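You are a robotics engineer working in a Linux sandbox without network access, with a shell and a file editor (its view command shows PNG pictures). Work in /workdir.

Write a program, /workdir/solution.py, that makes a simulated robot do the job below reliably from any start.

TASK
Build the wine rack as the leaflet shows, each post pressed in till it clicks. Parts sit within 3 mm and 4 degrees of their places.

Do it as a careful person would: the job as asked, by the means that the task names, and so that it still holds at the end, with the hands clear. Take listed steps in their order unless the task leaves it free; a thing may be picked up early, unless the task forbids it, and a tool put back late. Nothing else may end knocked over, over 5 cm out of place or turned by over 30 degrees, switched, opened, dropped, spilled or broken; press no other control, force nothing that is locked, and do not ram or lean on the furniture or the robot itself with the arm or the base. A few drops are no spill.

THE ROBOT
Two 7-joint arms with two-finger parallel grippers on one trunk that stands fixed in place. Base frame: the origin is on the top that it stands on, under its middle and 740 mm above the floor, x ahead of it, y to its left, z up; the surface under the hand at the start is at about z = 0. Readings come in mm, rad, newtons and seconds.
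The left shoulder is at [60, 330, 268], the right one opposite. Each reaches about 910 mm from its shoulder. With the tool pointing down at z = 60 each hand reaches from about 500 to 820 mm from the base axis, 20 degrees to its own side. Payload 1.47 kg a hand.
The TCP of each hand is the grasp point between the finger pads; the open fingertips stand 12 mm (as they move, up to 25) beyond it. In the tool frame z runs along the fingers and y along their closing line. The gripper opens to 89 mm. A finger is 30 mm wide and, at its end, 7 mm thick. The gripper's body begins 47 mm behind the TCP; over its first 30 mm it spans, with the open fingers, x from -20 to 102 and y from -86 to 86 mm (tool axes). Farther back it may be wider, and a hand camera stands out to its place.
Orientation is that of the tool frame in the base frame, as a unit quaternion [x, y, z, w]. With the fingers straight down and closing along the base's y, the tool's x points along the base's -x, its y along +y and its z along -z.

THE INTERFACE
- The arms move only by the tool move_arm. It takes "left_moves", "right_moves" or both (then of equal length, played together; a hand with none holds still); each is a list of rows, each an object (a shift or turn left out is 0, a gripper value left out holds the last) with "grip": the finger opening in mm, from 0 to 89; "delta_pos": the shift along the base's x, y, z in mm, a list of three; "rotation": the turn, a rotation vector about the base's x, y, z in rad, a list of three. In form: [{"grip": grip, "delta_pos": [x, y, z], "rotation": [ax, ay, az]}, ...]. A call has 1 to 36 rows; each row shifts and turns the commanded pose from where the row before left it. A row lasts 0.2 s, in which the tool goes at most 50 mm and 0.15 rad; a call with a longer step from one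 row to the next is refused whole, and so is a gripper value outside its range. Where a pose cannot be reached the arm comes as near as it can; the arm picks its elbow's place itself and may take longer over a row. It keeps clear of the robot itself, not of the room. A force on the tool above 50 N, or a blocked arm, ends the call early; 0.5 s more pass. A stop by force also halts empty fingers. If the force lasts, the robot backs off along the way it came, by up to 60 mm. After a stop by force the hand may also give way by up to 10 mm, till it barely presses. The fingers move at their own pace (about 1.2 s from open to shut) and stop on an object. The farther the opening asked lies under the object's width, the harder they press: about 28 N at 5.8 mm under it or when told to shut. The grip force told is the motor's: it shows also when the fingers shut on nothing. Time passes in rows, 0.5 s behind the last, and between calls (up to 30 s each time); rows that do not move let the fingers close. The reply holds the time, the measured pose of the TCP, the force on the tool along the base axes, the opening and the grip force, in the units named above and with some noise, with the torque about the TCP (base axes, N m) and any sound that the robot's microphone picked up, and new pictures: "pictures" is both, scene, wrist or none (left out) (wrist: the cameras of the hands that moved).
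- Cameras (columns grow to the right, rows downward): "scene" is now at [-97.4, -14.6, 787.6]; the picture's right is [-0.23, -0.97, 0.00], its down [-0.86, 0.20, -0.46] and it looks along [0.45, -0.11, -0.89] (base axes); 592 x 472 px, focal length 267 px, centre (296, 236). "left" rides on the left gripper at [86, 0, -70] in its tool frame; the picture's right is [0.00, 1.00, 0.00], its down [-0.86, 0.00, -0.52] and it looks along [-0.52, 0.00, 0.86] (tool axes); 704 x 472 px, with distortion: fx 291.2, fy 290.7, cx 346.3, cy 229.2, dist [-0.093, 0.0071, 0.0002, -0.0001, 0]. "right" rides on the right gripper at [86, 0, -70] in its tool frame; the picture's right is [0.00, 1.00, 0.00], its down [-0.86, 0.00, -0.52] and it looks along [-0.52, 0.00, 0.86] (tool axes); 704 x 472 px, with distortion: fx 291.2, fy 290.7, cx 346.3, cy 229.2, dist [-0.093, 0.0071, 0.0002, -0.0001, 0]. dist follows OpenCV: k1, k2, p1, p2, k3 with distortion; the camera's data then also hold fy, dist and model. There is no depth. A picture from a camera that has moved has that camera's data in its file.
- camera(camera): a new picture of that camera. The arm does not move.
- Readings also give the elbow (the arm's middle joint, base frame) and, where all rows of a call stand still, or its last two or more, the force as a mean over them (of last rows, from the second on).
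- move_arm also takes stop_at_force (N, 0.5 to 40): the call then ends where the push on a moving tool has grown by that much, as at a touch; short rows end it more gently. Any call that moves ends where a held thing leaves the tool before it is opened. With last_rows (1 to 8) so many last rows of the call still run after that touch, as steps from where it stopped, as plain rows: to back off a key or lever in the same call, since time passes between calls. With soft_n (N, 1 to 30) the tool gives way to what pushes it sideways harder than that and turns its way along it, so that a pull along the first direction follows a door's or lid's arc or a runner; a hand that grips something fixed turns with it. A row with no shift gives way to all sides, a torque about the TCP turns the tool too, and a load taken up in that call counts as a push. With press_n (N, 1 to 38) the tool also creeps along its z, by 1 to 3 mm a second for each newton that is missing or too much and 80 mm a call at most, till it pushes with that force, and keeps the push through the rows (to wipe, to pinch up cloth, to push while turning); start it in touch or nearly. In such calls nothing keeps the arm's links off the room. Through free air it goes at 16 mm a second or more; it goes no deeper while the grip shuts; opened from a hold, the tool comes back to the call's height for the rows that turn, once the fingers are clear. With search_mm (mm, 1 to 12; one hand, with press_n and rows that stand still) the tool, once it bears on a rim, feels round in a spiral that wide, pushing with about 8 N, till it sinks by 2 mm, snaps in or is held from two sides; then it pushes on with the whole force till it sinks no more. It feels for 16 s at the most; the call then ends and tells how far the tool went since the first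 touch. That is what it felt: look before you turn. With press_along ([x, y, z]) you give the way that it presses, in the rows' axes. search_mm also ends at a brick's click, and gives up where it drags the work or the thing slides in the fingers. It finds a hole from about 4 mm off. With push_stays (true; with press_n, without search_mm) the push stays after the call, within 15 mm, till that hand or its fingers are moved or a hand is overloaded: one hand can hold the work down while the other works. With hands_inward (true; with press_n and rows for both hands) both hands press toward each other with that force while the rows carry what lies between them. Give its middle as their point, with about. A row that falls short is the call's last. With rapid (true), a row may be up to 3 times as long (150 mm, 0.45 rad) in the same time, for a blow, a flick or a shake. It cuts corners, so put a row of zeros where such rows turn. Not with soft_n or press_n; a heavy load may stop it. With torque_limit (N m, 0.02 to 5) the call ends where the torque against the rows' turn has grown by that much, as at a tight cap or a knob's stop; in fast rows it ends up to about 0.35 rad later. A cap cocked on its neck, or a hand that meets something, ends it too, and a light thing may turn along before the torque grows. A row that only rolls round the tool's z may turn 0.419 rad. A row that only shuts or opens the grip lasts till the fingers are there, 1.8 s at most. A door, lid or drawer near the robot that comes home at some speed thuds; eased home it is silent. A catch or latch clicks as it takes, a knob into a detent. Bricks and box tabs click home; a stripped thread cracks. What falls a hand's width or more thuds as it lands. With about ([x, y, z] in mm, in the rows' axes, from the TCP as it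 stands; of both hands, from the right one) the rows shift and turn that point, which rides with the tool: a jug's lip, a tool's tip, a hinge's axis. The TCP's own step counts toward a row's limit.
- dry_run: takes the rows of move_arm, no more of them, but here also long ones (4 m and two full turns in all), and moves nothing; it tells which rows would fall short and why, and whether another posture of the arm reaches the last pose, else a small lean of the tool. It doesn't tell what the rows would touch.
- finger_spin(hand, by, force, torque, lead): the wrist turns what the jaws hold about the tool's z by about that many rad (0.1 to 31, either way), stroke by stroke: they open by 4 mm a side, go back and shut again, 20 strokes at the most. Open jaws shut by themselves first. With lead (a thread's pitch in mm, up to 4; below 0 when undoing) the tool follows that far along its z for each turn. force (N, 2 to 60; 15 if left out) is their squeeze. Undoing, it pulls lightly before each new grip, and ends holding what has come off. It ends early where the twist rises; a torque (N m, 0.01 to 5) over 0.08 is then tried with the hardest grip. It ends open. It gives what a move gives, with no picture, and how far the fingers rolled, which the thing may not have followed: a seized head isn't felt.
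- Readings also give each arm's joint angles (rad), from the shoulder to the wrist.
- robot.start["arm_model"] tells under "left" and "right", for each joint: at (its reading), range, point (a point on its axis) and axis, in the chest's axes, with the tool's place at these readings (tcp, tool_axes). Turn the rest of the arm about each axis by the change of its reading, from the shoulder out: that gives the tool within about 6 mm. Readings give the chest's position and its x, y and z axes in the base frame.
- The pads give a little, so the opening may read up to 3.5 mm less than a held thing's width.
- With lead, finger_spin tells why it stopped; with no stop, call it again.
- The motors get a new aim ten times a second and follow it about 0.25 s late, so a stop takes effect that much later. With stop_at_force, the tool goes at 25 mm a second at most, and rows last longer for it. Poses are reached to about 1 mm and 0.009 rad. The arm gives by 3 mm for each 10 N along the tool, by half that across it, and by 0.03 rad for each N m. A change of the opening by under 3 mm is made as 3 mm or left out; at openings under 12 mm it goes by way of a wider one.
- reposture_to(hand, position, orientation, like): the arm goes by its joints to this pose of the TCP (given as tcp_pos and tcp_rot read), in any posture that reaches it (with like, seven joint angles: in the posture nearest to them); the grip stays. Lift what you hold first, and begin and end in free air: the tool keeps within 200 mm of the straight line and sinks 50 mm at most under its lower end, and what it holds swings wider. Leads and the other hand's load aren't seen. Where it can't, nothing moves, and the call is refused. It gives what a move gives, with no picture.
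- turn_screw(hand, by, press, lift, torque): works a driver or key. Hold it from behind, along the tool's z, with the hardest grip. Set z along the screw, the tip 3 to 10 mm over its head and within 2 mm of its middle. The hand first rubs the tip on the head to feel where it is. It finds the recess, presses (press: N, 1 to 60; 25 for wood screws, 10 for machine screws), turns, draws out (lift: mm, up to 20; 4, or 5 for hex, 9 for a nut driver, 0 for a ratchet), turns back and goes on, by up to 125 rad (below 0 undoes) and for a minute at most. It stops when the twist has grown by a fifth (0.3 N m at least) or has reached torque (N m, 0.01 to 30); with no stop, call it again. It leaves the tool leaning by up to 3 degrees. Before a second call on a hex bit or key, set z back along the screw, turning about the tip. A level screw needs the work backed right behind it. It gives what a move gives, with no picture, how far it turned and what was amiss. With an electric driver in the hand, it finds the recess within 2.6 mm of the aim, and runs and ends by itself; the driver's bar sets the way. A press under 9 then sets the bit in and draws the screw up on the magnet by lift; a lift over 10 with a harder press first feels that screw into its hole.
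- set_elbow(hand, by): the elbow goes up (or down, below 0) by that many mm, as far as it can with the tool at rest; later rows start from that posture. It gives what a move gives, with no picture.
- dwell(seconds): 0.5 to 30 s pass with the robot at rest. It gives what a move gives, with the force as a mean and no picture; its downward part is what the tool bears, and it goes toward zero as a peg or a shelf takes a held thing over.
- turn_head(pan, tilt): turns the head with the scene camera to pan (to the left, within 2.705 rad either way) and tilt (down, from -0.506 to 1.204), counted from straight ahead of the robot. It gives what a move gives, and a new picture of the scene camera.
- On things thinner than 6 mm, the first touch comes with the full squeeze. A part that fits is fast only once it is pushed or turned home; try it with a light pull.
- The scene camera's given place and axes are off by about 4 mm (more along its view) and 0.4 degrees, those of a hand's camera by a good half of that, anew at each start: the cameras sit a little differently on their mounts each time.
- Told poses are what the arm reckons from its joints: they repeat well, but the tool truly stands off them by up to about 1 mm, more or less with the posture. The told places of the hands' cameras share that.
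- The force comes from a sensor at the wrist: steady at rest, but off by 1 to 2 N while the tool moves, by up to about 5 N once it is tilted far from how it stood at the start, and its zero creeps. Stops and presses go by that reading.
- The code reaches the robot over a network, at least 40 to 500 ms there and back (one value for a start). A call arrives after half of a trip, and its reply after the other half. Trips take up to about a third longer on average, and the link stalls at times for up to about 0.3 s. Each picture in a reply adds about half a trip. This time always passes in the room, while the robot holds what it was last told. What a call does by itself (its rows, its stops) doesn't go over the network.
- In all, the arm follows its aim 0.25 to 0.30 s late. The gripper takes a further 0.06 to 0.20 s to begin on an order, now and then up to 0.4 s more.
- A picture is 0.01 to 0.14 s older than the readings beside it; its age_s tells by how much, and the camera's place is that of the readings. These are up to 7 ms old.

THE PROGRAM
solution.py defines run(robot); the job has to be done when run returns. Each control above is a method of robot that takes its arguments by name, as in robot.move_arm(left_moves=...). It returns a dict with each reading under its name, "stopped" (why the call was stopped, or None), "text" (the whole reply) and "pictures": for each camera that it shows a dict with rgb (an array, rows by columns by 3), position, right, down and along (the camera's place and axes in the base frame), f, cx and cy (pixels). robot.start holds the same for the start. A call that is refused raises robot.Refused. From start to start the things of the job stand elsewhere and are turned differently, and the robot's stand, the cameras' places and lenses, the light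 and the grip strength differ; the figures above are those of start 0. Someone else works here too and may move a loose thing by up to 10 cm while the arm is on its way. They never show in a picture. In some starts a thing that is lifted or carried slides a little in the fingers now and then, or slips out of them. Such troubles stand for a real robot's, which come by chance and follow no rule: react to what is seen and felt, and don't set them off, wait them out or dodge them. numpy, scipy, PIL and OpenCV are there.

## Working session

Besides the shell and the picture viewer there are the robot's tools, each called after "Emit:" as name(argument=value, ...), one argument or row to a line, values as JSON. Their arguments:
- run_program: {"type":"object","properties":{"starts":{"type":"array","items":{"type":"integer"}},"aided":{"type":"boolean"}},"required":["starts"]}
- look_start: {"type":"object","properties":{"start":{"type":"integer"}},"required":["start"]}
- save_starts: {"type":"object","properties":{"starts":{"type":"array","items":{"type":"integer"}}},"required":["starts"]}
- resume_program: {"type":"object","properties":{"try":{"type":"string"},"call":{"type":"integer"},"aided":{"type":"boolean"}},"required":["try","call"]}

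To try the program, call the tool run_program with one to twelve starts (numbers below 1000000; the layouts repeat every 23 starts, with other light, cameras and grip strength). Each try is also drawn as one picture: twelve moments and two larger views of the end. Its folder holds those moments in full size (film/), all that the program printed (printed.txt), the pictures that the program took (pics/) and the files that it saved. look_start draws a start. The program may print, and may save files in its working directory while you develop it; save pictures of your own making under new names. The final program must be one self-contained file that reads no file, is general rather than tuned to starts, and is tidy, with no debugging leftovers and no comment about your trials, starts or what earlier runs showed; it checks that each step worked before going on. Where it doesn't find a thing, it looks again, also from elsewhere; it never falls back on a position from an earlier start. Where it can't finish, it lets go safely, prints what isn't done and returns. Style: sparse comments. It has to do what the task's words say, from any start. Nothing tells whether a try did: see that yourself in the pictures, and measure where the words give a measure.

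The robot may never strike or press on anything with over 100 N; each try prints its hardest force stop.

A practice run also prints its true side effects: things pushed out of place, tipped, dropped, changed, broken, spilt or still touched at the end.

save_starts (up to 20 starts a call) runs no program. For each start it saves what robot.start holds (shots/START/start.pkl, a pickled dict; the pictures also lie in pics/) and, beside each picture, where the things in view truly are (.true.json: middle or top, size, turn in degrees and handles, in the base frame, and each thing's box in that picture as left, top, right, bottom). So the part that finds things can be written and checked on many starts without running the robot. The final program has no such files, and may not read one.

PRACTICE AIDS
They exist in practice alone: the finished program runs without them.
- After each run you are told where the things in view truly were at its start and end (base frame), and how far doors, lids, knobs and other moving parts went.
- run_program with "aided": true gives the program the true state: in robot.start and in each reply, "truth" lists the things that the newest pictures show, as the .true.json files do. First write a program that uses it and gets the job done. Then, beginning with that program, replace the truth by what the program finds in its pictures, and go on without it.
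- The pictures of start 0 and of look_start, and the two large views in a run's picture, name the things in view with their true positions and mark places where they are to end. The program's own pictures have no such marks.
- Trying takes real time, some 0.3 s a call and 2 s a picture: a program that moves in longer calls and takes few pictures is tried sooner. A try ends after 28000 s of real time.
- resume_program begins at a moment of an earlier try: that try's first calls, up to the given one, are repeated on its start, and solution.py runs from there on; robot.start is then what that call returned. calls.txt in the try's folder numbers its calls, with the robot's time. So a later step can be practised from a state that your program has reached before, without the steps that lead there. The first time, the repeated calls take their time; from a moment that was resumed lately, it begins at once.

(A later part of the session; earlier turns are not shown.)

```bash
cd /workdir; mkdir -p tmp; cat > tmp/sum.py <<'E'
import json,glob,pickle
for s in range(23):
    th={}
    for c in ['scene','left','right']:
        for t in json.load(open(f'shots/{s}/pics/000_{c}.true.json'))['things']:
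            th[(t['name'],tuple(t['centre']))]=t
    d=pickle.load(open(f'shots/{s}/start.pkl','rb'))
    print('==',s,d['left_tcp_pos'],d['right_tcp_pos'],d['chest position'],d['head pan, tilt'],d['pictures']['scene']['position'])
    for k in sorted(th):
        t=th[k]
        if t['name']=='rack post': continue
        print('   ',t['name'],t['centre'],t['size'],t['yaw'],t['tilt'])
    print('    posts',[(k[1],th[k]['tilt']) for k in sorted(th) if k[0]=='rack post'])
E
python3 tmp/sum.py
```

```text
== 0 [386.7, -62.1, 332.9] [351.3, -480.5, 333.7] [-0.0, -0.1, 267.8] [-0.23, 1.091] [-97.4 -14.6 787.6]
    bottle rail [182.0, -448.0, 18.0] [250.0, 22.0, 36.0] 4.0 0
    bottle rail [301.0, -393.0, 18.0] [250.0, 22.0, 36.0] -1.0 0
    bottle rail [328.0, -506.0, 18.0] [250.0, 22.0, 36.0] 3.0 0
    neck rail [92.0, 71.0, 18.0] [250.0, 22.0, 36.0] -97.0 0
    neck rail [314.0, 33.0, 18.0] [250.0, 22.0, 36.0] -2.0 0
    neck rail [495.0, 118.0, 18.0] [250.0, 22.0, 36.0] -3.0 0
    top bar [279.0, 330.0, 11.0] [22.0, 160.0, 32.0] -41.0 90
    top bar [294.0, -710.0, 16.0] [22.0, 160.0, 32.0] 132.0 0
    wine rack base [338.0, -184.0, 18.0] [270.0, 176.0, 36.0] 58.0 0
    posts [((195.0, -565.0, 51.0), 0), ((195.0, 185.0, 51.0), 0), ((260.0, -565.0, 51.0), 0), ((260.0, 185.0, 51.0), 0), ((325.0, -565.0, 51.0), 0), ((325.0, 185.0, 51.0), 0), ((390.0, 185.0, 51.0), 0)]
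== 1 [423.4, 187.1, 248.8] [414.2, -207.2, 299.6] [-0.0, 0.2, 268.1] [0.049, 1.114] [-97.4   3.1 786.2]
    bottle rail [242.0, -114.0, 18.0] [250.0, 22.0, 36.0] 179.0 0
    bottle rail [273.0, -181.0, 18.0] [250.0, 22.0, 36.0] -1.0 0
    bottle rail [329.0, -254.0, 18.0] [250.0, 22.0, 36.0] 5.0 0
    neck rail [302.0, 379.0, 18.0] [250.0, 22.0, 36.0] 3.0 0
    neck rail [356.0, 272.0, 18.0] [250.0, 22.0, 36.0] -8.0 0
    neck rail [414.0, 74.0, 18.0] [250.0, 22.0, 36.0] -115.0 0
    top bar [261.0, 521.0, 19.0] [22.0, 160.0, 32.0] -58.0 5
    top bar [370.0, -478.0, 16.0] [22.0, 160.0, 32.0] 52.0 180
    wine rack base [234.0, 81.0, 18.0] [270.0, 176.0, 36.0] 93.0 0
    posts [((245.0, -315.0, 51.0), 0), ((245.0, 435.0, 51.0), 0), ((310.0, -315.0, 51.0), 0), ((310.0, 435.0, 51.0), 0), ((375.0, -315.0, 51.0), 0), ((375.0, 435.0, 51.0), 0), ((440.0, 435.0, 51.0), 0)]
== 2 [500.9, -25.0, 274.6] [370.3, -522.7, 309.9] [0.2, 0.0, 268.1] [-0.105, 1.054] [-93.6  -7.  790. ]
    bottle rail [301.0, -409.0, 18.0] [250.0, 22.0, 36.0] -2.0 0
    bottle rail [349.0, -356.0, 18.0] [250.0, 22.0, 36.0] -1.0 0
    bottle rail [349.0, -280.0, 18.0] [250.0, 22.0, 36.0] -8.0 0
    neck rail [319.0, 180.0, 18.0] [250.0, 22.0, 36.0] 155.0 0
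    neck rail [365.0, 440.0, 18.0] [250.0, 22.0, 36.0] 9.0 0
    neck rail [595.0, -12.0, 18.0] [250.0, 22.0, 36.0] 34.0 0
    top bar [430.0, -624.0, 16.0] [22.0, 160.0, 32.0] 115.0 180
    top bar [546.0, 265.0, 16.0] [22.0, 160.0, 32.0] 114.0 0
    wine rack base [238.0, -95.0, 18.0] [270.0, 176.0, 36.0] -26.0 0
    posts [((245.0, -465.0, 51.0), 0), ((245.0, 285.0, 51.0), 0), ((310.0, -465.0, 51.0), 0), ((310.0, 285.0, 51.0), 0), ((375.0, -465.0, 51.0), 0), ((375.0, 285.0, 51.0), 0), ((440.0, 285.0, 51.0), 0)]
== 3 [460.5, 272.1, 297.2] [424.7, -183.8, 313.2] [-0.0, 0.1, 267.9] [0.209, 1.075] [-96.   13.6 788.6]
    bottle rail [291.0, -249.0, 18.0] [250.0, 22.0, 36.0] 8.0 0
    bottle rail [373.0, -117.0, 18.0] [250.0, 22.0, 36.0] -34.0 0
    bottle rail [517.0, -203.0, 18.0] [250.0, 22.0, 36.0] -92.0 0
    neck rail [310.0, 378.0, 18.0] [250.0, 22.0, 36.0] 2.0 0
    neck rail [335.0, 274.0, 18.0] [250.0, 22.0, 36.0] 0.0 0
    neck rail [384.0, 321.0, 18.0] [250.0, 22.0, 36.0] -2.0 0
    top bar [183.0, 528.0, 16.0] [22.0, 160.0, 32.0] 110.0 0
    top bar [429.0, -439.0, 11.0] [22.0, 160.0, 32.0] 105.0 90
    wine rack base [261.0, 117.0, 18.0] [270.0, 176.0, 36.0] -10.0 0
    posts [((245.0, -315.0, 51.0), 0), ((245.0, 435.0, 51.0), 0), ((310.0, -315.0, 51.0), 0), ((310.0, 435.0, 51.0), 0), ((375.0, -315.0, 51.0), 0), ((375.0, 435.0, 51.0), 0), ((440.0, 435.0, 51.0), 0)]
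== 4 [376.9, 268.6, 301.5] [456.0, -77.5, 243.7] [-0.0, 0.0, 267.9] [0.202, 1.094] [-97.2  12.9 787.4]
    bottle rail [136.0, -151.0, 18.0] [250.0, 22.0, 36.0] 95.0 0
    bottle rail [142.0, 119.0, 18.0] [250.0, 22.0, 36.0] 76.0 0
    bottle rail [359.0, -123.0, 18.0] [250.0, 22.0, 36.0] 4.0 0
    neck rail [208.0, 448.0, 18.0] [250.0, 22.0, 36.0] 1.0 0
    neck rail [290.0, 331.0, 18.0] [250.0, 22.0, 36.0] 3.0 0
    neck rail [333.0, 382.0, 18.0] [250.0, 22.0, 36.0] 3.0 0
    top bar [335.0, -373.0, 16.0] [22.0, 160.0, 32.0] 99.0 0
    top bar [410.0, 668.0, 16.0] [22.0, 160.0, 32.0] 99.0 0
    wine rack base [338.0, 130.0, 18.0] [270.0, 176.0, 36.0] -73.0 0
    posts [((245.0, -215.0, 51.0), 0), ((245.0, 535.0, 51.0), 0), ((310.0, -215.0, 51.0), 0), ((310.0, 535.0, 51.0), 0), ((375.0, -215.0, 51.0), 0), ((375.0, 535.0, 51.0), 0), ((440.0, 535.0, 51.0), 0)]
== 5 [411.5, 211.5, 248.1] [447.2, -120.7, 265.6] [0.1, -0.0, 267.8] [0.138, 0.962] [-87.9  10.  796.5]
    bottle rail [237.0, -200.0, 18.0] [250.0, 22.0, 36.0] -1.0 0
    bottle rail [262.0, -107.0, 18.0] [250.0, 22.0, 36.0] -1.0 0
    bottle rail [302.0, -265.0, 18.0] [250.0, 22.0, 36.0] -5.0 0
    neck rail [357.0, 580.0, 18.0] [250.0, 22.0, 36.0] 158.0 0
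    neck rail [528.0, 151.0, 18.0] [250.0, 22.0, 36.0] -57.0 0
    neck rail [601.0, 363.0, 18.0] [250.0, 22.0, 36.0] 171.0 0
    top bar [269.0, -436.0, 11.0] [22.0, 160.0, 32.0] -60.0 90
    top bar [343.0, 495.0, 20.0] [22.0, 160.0, 32.0] -90.0 0
    wine rack base [280.0, 85.0, 18.0] [270.0, 176.0, 36.0] -69.0 0
    posts [((245.0, -315.0, 51.0), 0), ((245.0, 435.0, 51.0), 0), ((310.0, -315.0, 51.0), 0), ((310.0, 435.0, 51.0), 0), ((375.0, -315.0, 51.0), 0), ((375.0, 435.0, 51.0), 0), ((440.0, 435.0, 51.0), 0)]
== 6 [449.2, 265.0, 279.6] [430.2, -170.4, 253.0] [-0.1, 0.0, 267.7] [0.047, 1.012] [-90.5   3.4 792.9]
    bottle rail [314.0, -251.0, 18.0] [250.0, 22.0, 36.0] -3.0 0
    bottle rail [356.0, -176.0, 18.0] [250.0, 22.0, 36.0] 178.0 0
    bottle rail [382.0, -90.0, 18.0] [250.0, 22.0, 36.0] 164.0 0
    neck rail [306.0, 337.0, 18.0] [250.0, 22.0, 36.0] -164.0 0
    neck rail [331.0, 245.0, 18.0] [250.0, 22.0, 36.0] 6.0 0
    neck rail [551.0, 350.0, 18.0] [250.0, 22.0, 36.0] 62.0 0
    top bar [324.0, -459.0, 18.0] [22.0, 160.0, 32.0] -28.0 2
    top bar [381.0, 575.0, 16.0] [22.0, 160.0, 32.0] 107.0 0
    wine rack base [471.0, 110.0, 18.0] [270.0, 176.0, 36.0] 179.0 0
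    posts [((245.0, -315.0, 51.0), 0), ((245.0, 435.0, 51.0), 0), ((310.0, -315.0, 51.0), 0), ((310.0, 435.0, 51.0), 0), ((375.0, -315.0, 51.0), 0), ((375.0, 435.0, 51.0), 0), ((440.0, 435.0, 51.0), 0)]
== 7 [498.7, 17.1, 277.7] [425.2, -389.3, 325.6] [-0.1, -0.1, 268.0] [0.03, 1.096] [-96.2   1.9 787.2]
    bottle rail [340.0, -285.0, 18.0] [250.0, 22.0, 36.0] -8.0 0
    bottle rail [416.0, -356.0, 18.0] [250.0, 22.0, 36.0] 179.0 0
    bottle rail [483.0, 37.0, 18.0] [250.0, 22.0, 36.0] -81.0 0
    neck rail [221.0, 174.0, 18.0] [250.0, 22.0, 36.0] 180.0 0
    neck rail [414.0, -1.0, 18.0] [250.0, 22.0, 36.0] 93.0 0
    neck rail [471.0, 263.0, 18.0] [250.0, 22.0, 36.0] 12.0 0
    top bar [343.0, -475.0, 20.0] [22.0, 160.0, 32.0] -90.0 0
    top bar [401.0, 495.0, 16.0] [22.0, 160.0, 32.0] 70.0 0
    wine rack base [206.0, -84.0, 18.0] [270.0, 176.0, 36.0] 67.0 0
    posts [((245.0, -415.0, 51.0), 0), ((245.0, 335.0, 51.0), 0), ((310.0, -415.0, 51.0), 0), ((310.0, 335.0, 51.0), 0), ((375.0, -415.0, 51.0), 0), ((375.0, 335.0, 51.0), 0), ((440.0, 335.0, 51.0), 0)]
== 8 [366.9, 282.0, 314.5] [390.4, -32.3, 283.4] [0.0, -0.1, 267.9] [0.262, 1.117] [-99.6  16.1 786. ]
    bottle rail [120.0, -83.0, 18.0] [250.0, 22.0, 36.0] 73.0 0
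    bottle rail [351.0, -12.0, 18.0] [250.0, 22.0, 36.0] 15.0 0
    bottle rail [354.0, -116.0, 18.0] [250.0, 22.0, 36.0] 11.0 0
    neck rail [245.0, 411.0, 18.0] [250.0, 22.0, 36.0] -7.0 0
    neck rail [297.0, 472.0, 18.0] [250.0, 22.0, 36.0] -1.0 0
    neck rail [317.0, 336.0, 18.0] [250.0, 22.0, 36.0] 11.0 0
    top bar [323.0, -341.0, 16.0] [22.0, 160.0, 32.0] 104.0 0
    top bar [343.0, 595.0, 20.0] [22.0, 160.0, 32.0] -90.0 0
    wine rack base [296.0, 175.0, 18.0] [270.0, 176.0, 36.0] 175.0 0
    posts [((245.0, -215.0, 51.0), 0), ((245.0, 535.0, 51.0), 0), ((310.0, -215.0, 51.0), 0), ((310.0, 535.0, 51.0), 0), ((375.0, -215.0, 51.0), 0), ((375.0, 535.0, 51.0), 0), ((440.0, 535.0, 51.0), 0)]
== 9 [455.6, 81.8, 254.8] [396.1, -392.3, 309.6] [-0.0, -0.2, 268.0] [-0.168, 1.082] [-96.1 -10.9 788.2]
    bottle rail [305.0, -238.0, 18.0] [250.0, 22.0, 36.0] -4.0 0
    bottle rail [353.0, -305.0, 18.0] [250.0, 22.0, 36.0] 0.0 0
    bottle rail [389.0, -361.0, 18.0] [250.0, 22.0, 36.0] 0.0 0
    neck rail [267.0, 163.0, 18.0] [250.0, 22.0, 36.0] -5.0 0
    neck rail [315.0, 262.0, 18.0] [250.0, 22.0, 36.0] -3.0 0
    neck rail [350.0, 212.0, 18.0] [250.0, 22.0, 36.0] 0.0 0
    top bar [371.0, -581.0, 16.0] [22.0, 160.0, 32.0] -50.0 180
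    top bar [602.0, 269.0, 16.0] [22.0, 160.0, 32.0] 30.0 0
    wine rack base [257.0, -35.0, 18.0] [270.0, 176.0, 36.0] -134.0 0
    posts [((245.0, -415.0, 51.0), 0), ((245.0, 335.0, 51.0), 0), ((310.0, -415.0, 51.0), 0), ((310.0, 335.0, 51.0), 0), ((375.0, -415.0, 51.0), 0), ((375.0, 335.0, 51.0), 0), ((440.0, 335.0, 51.0), 0)]
== 10 [369.1, 279.0, 337.2] [385.2, -67.7, 295.8] [-0.1, -0.1, 268.0] [0.367, 1.073] [-98.9  23.4 788.7]
    bottle rail [300.0, -142.0, 18.0] [250.0, 22.0, 36.0] 0.0 0
    bottle rail [319.0, -197.0, 18.0] [250.0, 22.0, 36.0] 1.0 0
    bottle rail [319.0, -94.0, 18.0] [250.0, 22.0, 36.0] -4.0 0
    neck rail [46.0, 513.0, 18.0] [250.0, 22.0, 36.0] -53.0 0
    neck rail [190.0, 85.0, 18.0] [250.0, 22.0, 36.0] 91.0 0
    neck rail [436.0, 404.0, 18.0] [250.0, 22.0, 36.0] -177.0 0
    top bar [292.0, -325.0, 20.0] [22.0, 160.0, 32.0] -90.0 0
    top bar [322.0, 629.0, 18.0] [22.0, 160.0, 32.0] -27.0 2
    wine rack base [389.0, 255.0, 18.0] [270.0, 176.0, 36.0] -3.0 0
    posts [((195.0, -265.0, 51.0), 0), ((195.0, 485.0, 51.0), 0), ((260.0, -265.0, 51.0), 0), ((260.0, 485.0, 51.0), 0), ((325.0, -265.0, 51.0), 0), ((325.0, 485.0, 51.0), 0), ((390.0, 485.0, 51.0), 0)]
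== 11 [400.3, 232.8, 337.5] [453.0, -95.5, 270.6] [0.2, 0.1, 267.7] [0.251, 1.115] [-99.4  15.6 786.1]
    bottle rail [134.0, -99.0, 18.0] [250.0, 22.0, 36.0] 110.0 0
    bottle rail [248.0, 13.0, 18.0] [250.0, 22.0, 36.0] -91.0 0
    bottle rail [502.0, -281.0, 18.0] [250.0, 22.0, 36.0] -85.0 0
    neck rail [288.0, 397.0, 18.0] [250.0, 22.0, 36.0] -9.0 0
    neck rail [292.0, 316.0, 18.0] [250.0, 22.0, 36.0] -176.0 0
    neck rail [315.0, 466.0, 18.0] [250.0, 22.0, 36.0] -2.0 0
    top bar [306.0, -364.0, 16.0] [22.0, 160.0, 32.0] 100.0 0
    top bar [354.0, 693.0, 16.0] [22.0, 160.0, 32.0] 91.0 0
    wine rack base [405.0, 136.0, 18.0] [270.0, 176.0, 36.0] 92.0 0
    posts [((245.0, -215.0, 51.0), 0), ((245.0, 535.0, 51.0), 0), ((310.0, -215.0, 51.0), 0), ((310.0, 535.0, 51.0), 0), ((375.0, -215.0, 51.0), 0), ((375.0, 535.0, 51.0), 0), ((440.0, 535.0, 51.0), 0)]
== 12 [438.8, 146.9, 295.8] [374.3, -271.4, 321.9] [0.1, 0.2, 268.0] [-0.243, 1.108] [-98.8 -15.1 786.5]
    bottle rail [176.0, -125.0, 18.0] [250.0, 22.0, 36.0] 105.0 0
    bottle rail [365.0, -201.0, 18.0] [250.0, 22.0, 36.0] -19.0 0
    bottle rail [386.0, -329.0, 18.0] [250.0, 22.0, 36.0] -8.0 0
    neck rail [390.0, 275.0, 18.0] [250.0, 22.0, 36.0] -178.0 0
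    neck rail [442.0, 142.0, 18.0] [250.0, 22.0, 36.0] 175.0 0
    neck rail [486.0, 205.0, 18.0] [250.0, 22.0, 36.0] -173.0 0
    top bar [141.0, 54.0, 16.0] [22.0, 160.0, 32.0] -68.0 0
    wine rack base [462.0, 7.0, 18.0] [270.0, 176.0, 36.0] 2.0 0
    posts [((245.0, -415.0, 51.0), 0), ((245.0, 335.0, 51.0), 0), ((310.0, -415.0, 51.0), 0), ((310.0, 335.0, 51.0), 0), ((375.0, -415.0, 51.0), 0), ((375.0, 335.0, 51.0), 0), ((440.0, -415.0, 51.0), 0), ((440.0, 335.0, 51.0), 0)]
== 13 [388.7, 51.9, 307.6] [383.8, -258.4, 336.4] [-0.1, 0.0, 268.0] [-0.037, 1.091] [-95.7  -2.3 787.6]
    bottle rail [332.0, -298.0, 18.0] [250.0, 22.0, 36.0] 4.0 0
    bottle rail [343.0, -215.0, 18.0] [250.0, 22.0, 36.0] -12.0 0
    bottle rail [357.0, -353.0, 18.0] [250.0, 22.0, 36.0] -5.0 0
    neck rail [194.0, 32.0, 18.0] [250.0, 22.0, 36.0] -50.0 0
    neck rail [240.0, 445.0, 18.0] [250.0, 22.0, 36.0] 36.0 0
    neck rail [439.0, 223.0, 18.0] [250.0, 22.0, 36.0] 152.0 0
    top bar [327.0, -570.0, 11.0] [22.0, 160.0, 32.0] 121.0 90
    top bar [454.0, 464.0, 16.0] [22.0, 160.0, 32.0] -112.0 180
    wine rack base [426.0, -10.0, 18.0] [270.0, 176.0, 36.0] 84.0 0
    posts [((245.0, -415.0, 51.0), 0), ((245.0, 335.0, 51.0), 0), ((310.0, -415.0, 51.0), 0), ((310.0, 335.0, 51.0), 0), ((375.0, -415.0, 51.0), 0), ((375.0, 335.0, 51.0), 0), ((440.0, 335.0, 51.0), 0)]
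== 14 [363.7, 286.5, 339.4] [377.8, -103.1, 347.4] [0.0, -0.1, 268.0] [0.129, 1.183] [-102.8    7.5  781.9]
    bottle rail [88.0, -168.0, 18.0] [250.0, 22.0, 36.0] -153.0 0
    bottle rail [335.0, -65.0, 18.0] [250.0, 22.0, 36.0] 1.0 0
    bottle rail [520.0, -190.0, 18.0] [250.0, 22.0, 36.0] 89.0 0
    neck rail [138.0, 80.0, 18.0] [250.0, 22.0, 36.0] -95.0 0
    neck rail [269.0, 344.0, 18.0] [250.0, 22.0, 36.0] 23.0 0
    neck rail [341.0, 640.0, 18.0] [250.0, 22.0, 36.0] 4.0 0
    top bar [343.0, 545.0, 20.0] [22.0, 160.0, 32.0] -90.0 0
    top bar [360.0, -435.0, 16.0] [22.0, 160.0, 32.0] 48.0 180
    wine rack base [339.0, 108.0, 18.0] [270.0, 176.0, 36.0] -87.0 0
    posts [((245.0, -265.0, 51.0), 0), ((245.0, 485.0, 51.0), 0), ((310.0, -265.0, 51.0), 0), ((310.0, 485.0, 51.0), 0), ((375.0, -265.0, 51.0), 0), ((375.0, 485.0, 51.0), 0), ((440.0, 485.0, 51.0), 0)]
== 15 [395.4, 240.0, 313.1] [386.1, -66.7, 334.0] [-0.1, 0.1, 268.0] [0.044, 1.107] [-96.9   2.7 786.6]
    bottle rail [254.0, -418.0, 18.0] [250.0, 22.0, 36.0] -173.0 0
    bottle rail [277.0, -52.0, 18.0] [250.0, 22.0, 36.0] 3.0 0
    bottle rail [308.0, -149.0, 18.0] [250.0, 22.0, 36.0] 178.0 0
    neck rail [145.0, 117.0, 18.0] [250.0, 22.0, 36.0] -84.0 0
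    neck rail [279.0, 417.0, 18.0] [250.0, 22.0, 36.0] 0.0 0
    neck rail [346.0, 375.0, 18.0] [250.0, 22.0, 36.0] 1.0 0
    top bar [292.0, -325.0, 20.0] [22.0, 160.0, 32.0] -90.0 0
    top bar [385.0, 564.0, 20.0] [22.0, 160.0, 32.0] 81.0 0
    wine rack base [347.0, 174.0, 18.0] [270.0, 176.0, 36.0] 96.0 0
    posts [((195.0, -265.0, 51.0), 0), ((195.0, 485.0, 51.0), 0), ((260.0, -265.0, 51.0), 0), ((260.0, 485.0, 51.0), 0), ((325.0, -265.0, 51.0), 0), ((325.0, 485.0, 51.0), 0), ((390.0, 485.0, 51.0), 0)]
== 16 [373.5, 117.5, 350.0] [368.6, -130.9, 324.8] [0.0, 0.0, 267.9] [0.101, 1.14] [-99.5   6.2 784.6]
    bottle rail [167.0, -190.0, 18.0] [250.0, 22.0, 36.0] 0.0 0
    bottle rail [327.0, -255.0, 18.0] [250.0, 22.0, 36.0] -1.0 0
    bottle rail [350.0, -135.0, 18.0] [250.0, 22.0, 36.0] 0.0 0
    neck rail [347.0, 368.0, 18.0] [250.0, 22.0, 36.0] -6.0 0
    neck rail [348.0, 256.0, 18.0] [250.0, 22.0, 36.0] 1.0 0
    neck rail [398.0, 311.0, 18.0] [250.0, 22.0, 36.0] -3.0 0
    top bar [314.0, -462.0, 16.0] [22.0, 160.0, 32.0] -78.0 0
    top bar [326.0, 588.0, 16.0] [22.0, 160.0, 32.0] 82.0 0
    wine rack base [347.0, 60.0, 18.0] [270.0, 176.0, 36.0] 110.0 0
    posts [((245.0, -315.0, 51.0), 0), ((245.0, 435.0, 51.0), 0), ((310.0, -315.0, 51.0), 0), ((310.0, 435.0, 51.0), 0), ((375.0, -315.0, 51.0), 0), ((375.0, 435.0, 51.0), 0), ((440.0, 435.0, 51.0), 0)]
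== 17 [393.7, 243.5, 285.3] [388.4, -53.3, 286.7] [-0.2, 0.0, 267.9] [0.232, 1.075] [-96.3  15.1 788.6]
    bottle rail [382.0, -89.0, 18.0] [250.0, 22.0, 36.0] 11.0 0
    bottle rail [390.0, -361.0, 18.0] [250.0, 22.0, 36.0] -23.0 0
    bottle rail [572.0, 206.0, 18.0] [250.0, 22.0, 36.0] 142.0 0
    neck rail [299.0, 459.0, 18.0] [250.0, 22.0, 36.0] 1.0 0
    neck rail [324.0, 660.0, 18.0] [250.0, 22.0, 36.0] 6.0 0
    neck rail [356.0, 354.0, 18.0] [250.0, 22.0, 36.0] 2.0 0
    top bar [92.0, -107.0, 16.0] [22.0, 160.0, 32.0] 174.0 0
    top bar [358.0, 416.0, 16.0] [22.0, 160.0, 32.0] 92.0 0
    wine rack base [290.0, 167.0, 18.0] [270.0, 176.0, 36.0] -76.0 0
    posts [((245.0, -215.0, 51.0), 0), ((245.0, 535.0, 51.0), 0), ((310.0, -215.0, 51.0), 0), ((310.0, 535.0, 51.0), 0), ((375.0, -215.0, 51.0), 0), ((375.0, 535.0, 51.0), 0), ((440.0, 535.0, 51.0), 0)]
== 18 [462.4, -3.3, 266.5] [186.3, -709.8, 291.5] [-0.1, -0.1, 267.9] [-0.365, 1.1] [-100.4  -22.7  787.1]
    bottle rail [144.0, -460.0, 18.0] [250.0, 22.0, 36.0] -173.0 0
    bottle rail [289.0, -310.0, 18.0] [250.0, 22.0, 36.0] 177.0 0
    bottle rail [355.0, -373.0, 18.0] [250.0, 22.0, 36.0] -178.0 0
    neck rail [212.0, 74.0, 18.0] [250.0, 22.0, 36.0] 9.0 0
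    neck rail [306.0, 156.0, 18.0] [250.0, 22.0, 36.0] -9.0 0
    neck rail [561.0, 232.0, 18.0] [250.0, 22.0, 36.0] 68.0 0
    top bar [229.0, -654.0, 16.0] [22.0, 160.0, 32.0] 116.0 0
    top bar [552.0, 28.0, 16.0] [22.0, 160.0, 32.0] -54.0 0
    wine rack base [299.0, -133.0, 18.0] [270.0, 176.0, 36.0] -178.0 0
    posts [((245.0, -515.0, 51.0), 0), ((245.0, 235.0, 51.0), 0), ((310.0, -515.0, 51.0), 0), ((310.0, 235.0, 51.0), 0), ((375.0, -515.0, 51.0), 0), ((375.0, 235.0, 51.0), 0), ((440.0, 235.0, 51.0), 0)]
== 19 [366.0, 139.0, 340.9] [470.8, -283.8, 252.1] [0.1, 0.0, 268.0] [-0.021, 1.089] [-95.6  -1.3 787.8]
    bottle rail [199.0, -195.0, 18.0] [250.0, 22.0, 36.0] 0.0 0
    bottle rail [295.0, -242.0, 18.0] [250.0, 22.0, 36.0] 0.0 0
    bottle rail [301.0, -96.0, 18.0] [250.0, 22.0, 36.0] 12.0 0
    neck rail [194.0, 231.0, 18.0] [250.0, 22.0, 36.0] -2.0 0
    neck rail [400.0, 338.0, 18.0] [250.0, 22.0, 36.0] 21.0 0
    neck rail [511.0, 229.0, 18.0] [250.0, 22.0, 36.0] -1.0 0
    top bar [280.0, -458.0, 18.0] [22.0, 160.0, 32.0] 147.0 2
    top bar [293.0, 495.0, 20.0] [22.0, 160.0, 32.0] -90.0 0
    wine rack base [309.0, 63.0, 18.0] [270.0, 176.0, 36.0] 174.0 0
    posts [((195.0, -315.0, 51.0), 0), ((195.0, 435.0, 51.0), 0), ((260.0, -315.0, 51.0), 0), ((260.0, 435.0, 51.0), 0), ((325.0, -315.0, 51.0), 0), ((325.0, 435.0, 51.0), 0), ((390.0, 435.0, 51.0), 0)]
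== 20 [385.5, 67.7, 321.2] [345.7, -307.6, 353.2] [-0.0, -0.1, 268.2] [-0.229, 1.107] [-98.4 -14.3 786.7]
    bottle rail [292.0, -340.0, 18.0] [250.0, 22.0, 36.0] 5.0 0
    bottle rail [334.0, -275.0, 18.0] [250.0, 22.0, 36.0] 6.0 0
    bottle rail [360.0, -222.0, 18.0] [250.0, 22.0, 36.0] 0.0 0
    neck rail [232.0, 224.0, 18.0] [250.0, 22.0, 36.0] -1.0 0
    neck rail [374.0, 279.0, 18.0] [250.0, 22.0, 36.0] 0.0 0
    neck rail [532.0, 110.0, 18.0] [250.0, 22.0, 36.0] 92.0 0
    top bar [278.0, -578.0, 16.0] [22.0, 160.0, 32.0] 76.0 0
    top bar [343.0, 395.0, 20.0] [22.0, 160.0, 32.0] -90.0 0
    wine rack base [293.0, -19.0, 18.0] [270.0, 176.0, 36.0] -38.0 0
    posts [((245.0, -415.0, 51.0), 0), ((245.0, 335.0, 51.0), 0), ((310.0, -415.0, 51.0), 0), ((310.0, 335.0, 51.0), 0), ((375.0, -415.0, 51.0), 0), ((375.0, 335.0, 51.0), 0), ((440.0, 335.0, 51.0), 0)]
== 21 [462.8, -1.8, 259.7] [68.6, -730.9, 344.2] [-0.0, -0.1, 268.1] [-0.36, 1.096] [-100.2  -22.5  787.3]
    bottle rail [285.0, -415.0, 18.0] [250.0, 22.0, 36.0] -15.0 0
    bottle rail [327.0, -660.0, 18.0] [250.0, 22.0, 36.0] 9.0 0
    bottle rail [515.0, -453.0, 18.0] [250.0, 22.0, 36.0] 94.0 0
    neck rail [126.0, 64.0, 18.0] [250.0, 22.0, 36.0] 80.0 0
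    neck rail [350.0, 55.0, 18.0] [250.0, 22.0, 36.0] 0.0 0
    neck rail [358.0, 171.0, 18.0] [250.0, 22.0, 36.0] 1.0 0
    top bar [342.0, -575.0, 20.0] [22.0, 160.0, 32.0] -90.0 0
    top bar [368.0, 110.0, 16.0] [22.0, 160.0, 32.0] 77.0 0
    wine rack base [390.0, -133.0, 18.0] [270.0, 176.0, 36.0] 66.0 0
    posts [((245.0, -515.0, 51.0), 0), ((245.0, 235.0, 51.0), 0), ((310.0, -515.0, 51.0), 0), ((310.0, 235.0, 51.0), 0), ((375.0, -515.0, 51.0), 0), ((375.0, 235.0, 51.0), 0), ((440.0, 235.0, 51.0), 0)]
== 22 [346.5, 183.0, 337.6] [429.8, -171.8, 295.5] [-0.1, 0.1, 268.0] [0.269, 1.07] [-96.6  17.4 789. ]
    bottle rail [317.0, -214.0, 18.0] [250.0, 22.0, 36.0] -1.0 0
    bottle rail [351.0, -150.0, 18.0] [250.0, 22.0, 36.0] -1.0 0
    bottle rail [444.0, 52.0, 18.0] [250.0, 22.0, 36.0] 86.0 0
    neck rail [178.0, 351.0, 18.0] [250.0, 22.0, 36.0] -94.0 0
    neck rail [467.0, 256.0, 18.0] [250.0, 22.0, 36.0] 0.0 0
    neck rail [560.0, 491.0, 18.0] [250.0, 22.0, 36.0] -113.0 0
    top bar [227.0, 633.0, 16.0] [22.0, 160.0, 32.0] 112.0 0
    top bar [493.0, -319.0, 16.0] [22.0, 160.0, 32.0] -9.0 0
    wine rack base [246.0, 50.0, 18.0] [270.0, 176.0, 36.0] -139.0 0
    posts [((245.0, -265.0, 51.0), 0), ((245.0, 485.0, 51.0), 0), ((310.0, -265.0, 51.0), 0), ((310.0, 485.0, 51.0), 0), ((375.0, -265.0, 51.0), 0), ((375.0, 485.0, 51.0), 0), ((440.0, 485.0, 51.0), 0)]
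```

```bash
cd /workdir; python3 -c "
from PIL import Image
import numpy as np
for j,rng in enumerate([range(0,6),range(6,12),range(12,18),range(18,23)]):
    im=Image.new('RGB',(592*3,472*2))
    for i,s in enumerate(rng):
        im.paste(Image.open(f'shots/{s}/pics/000_scene.png'),((i%3)*592,(i//3)*472))
    im.save(f'tmp/m{j}.png')
a=Image.open('shots/0/pics/000_right.png').crop((180,220,500,450)).rotate(180).resize((1280,920),Image.LANCZOS); a.save('tmp/leaf.png')
"
```

```text
(no output)
```

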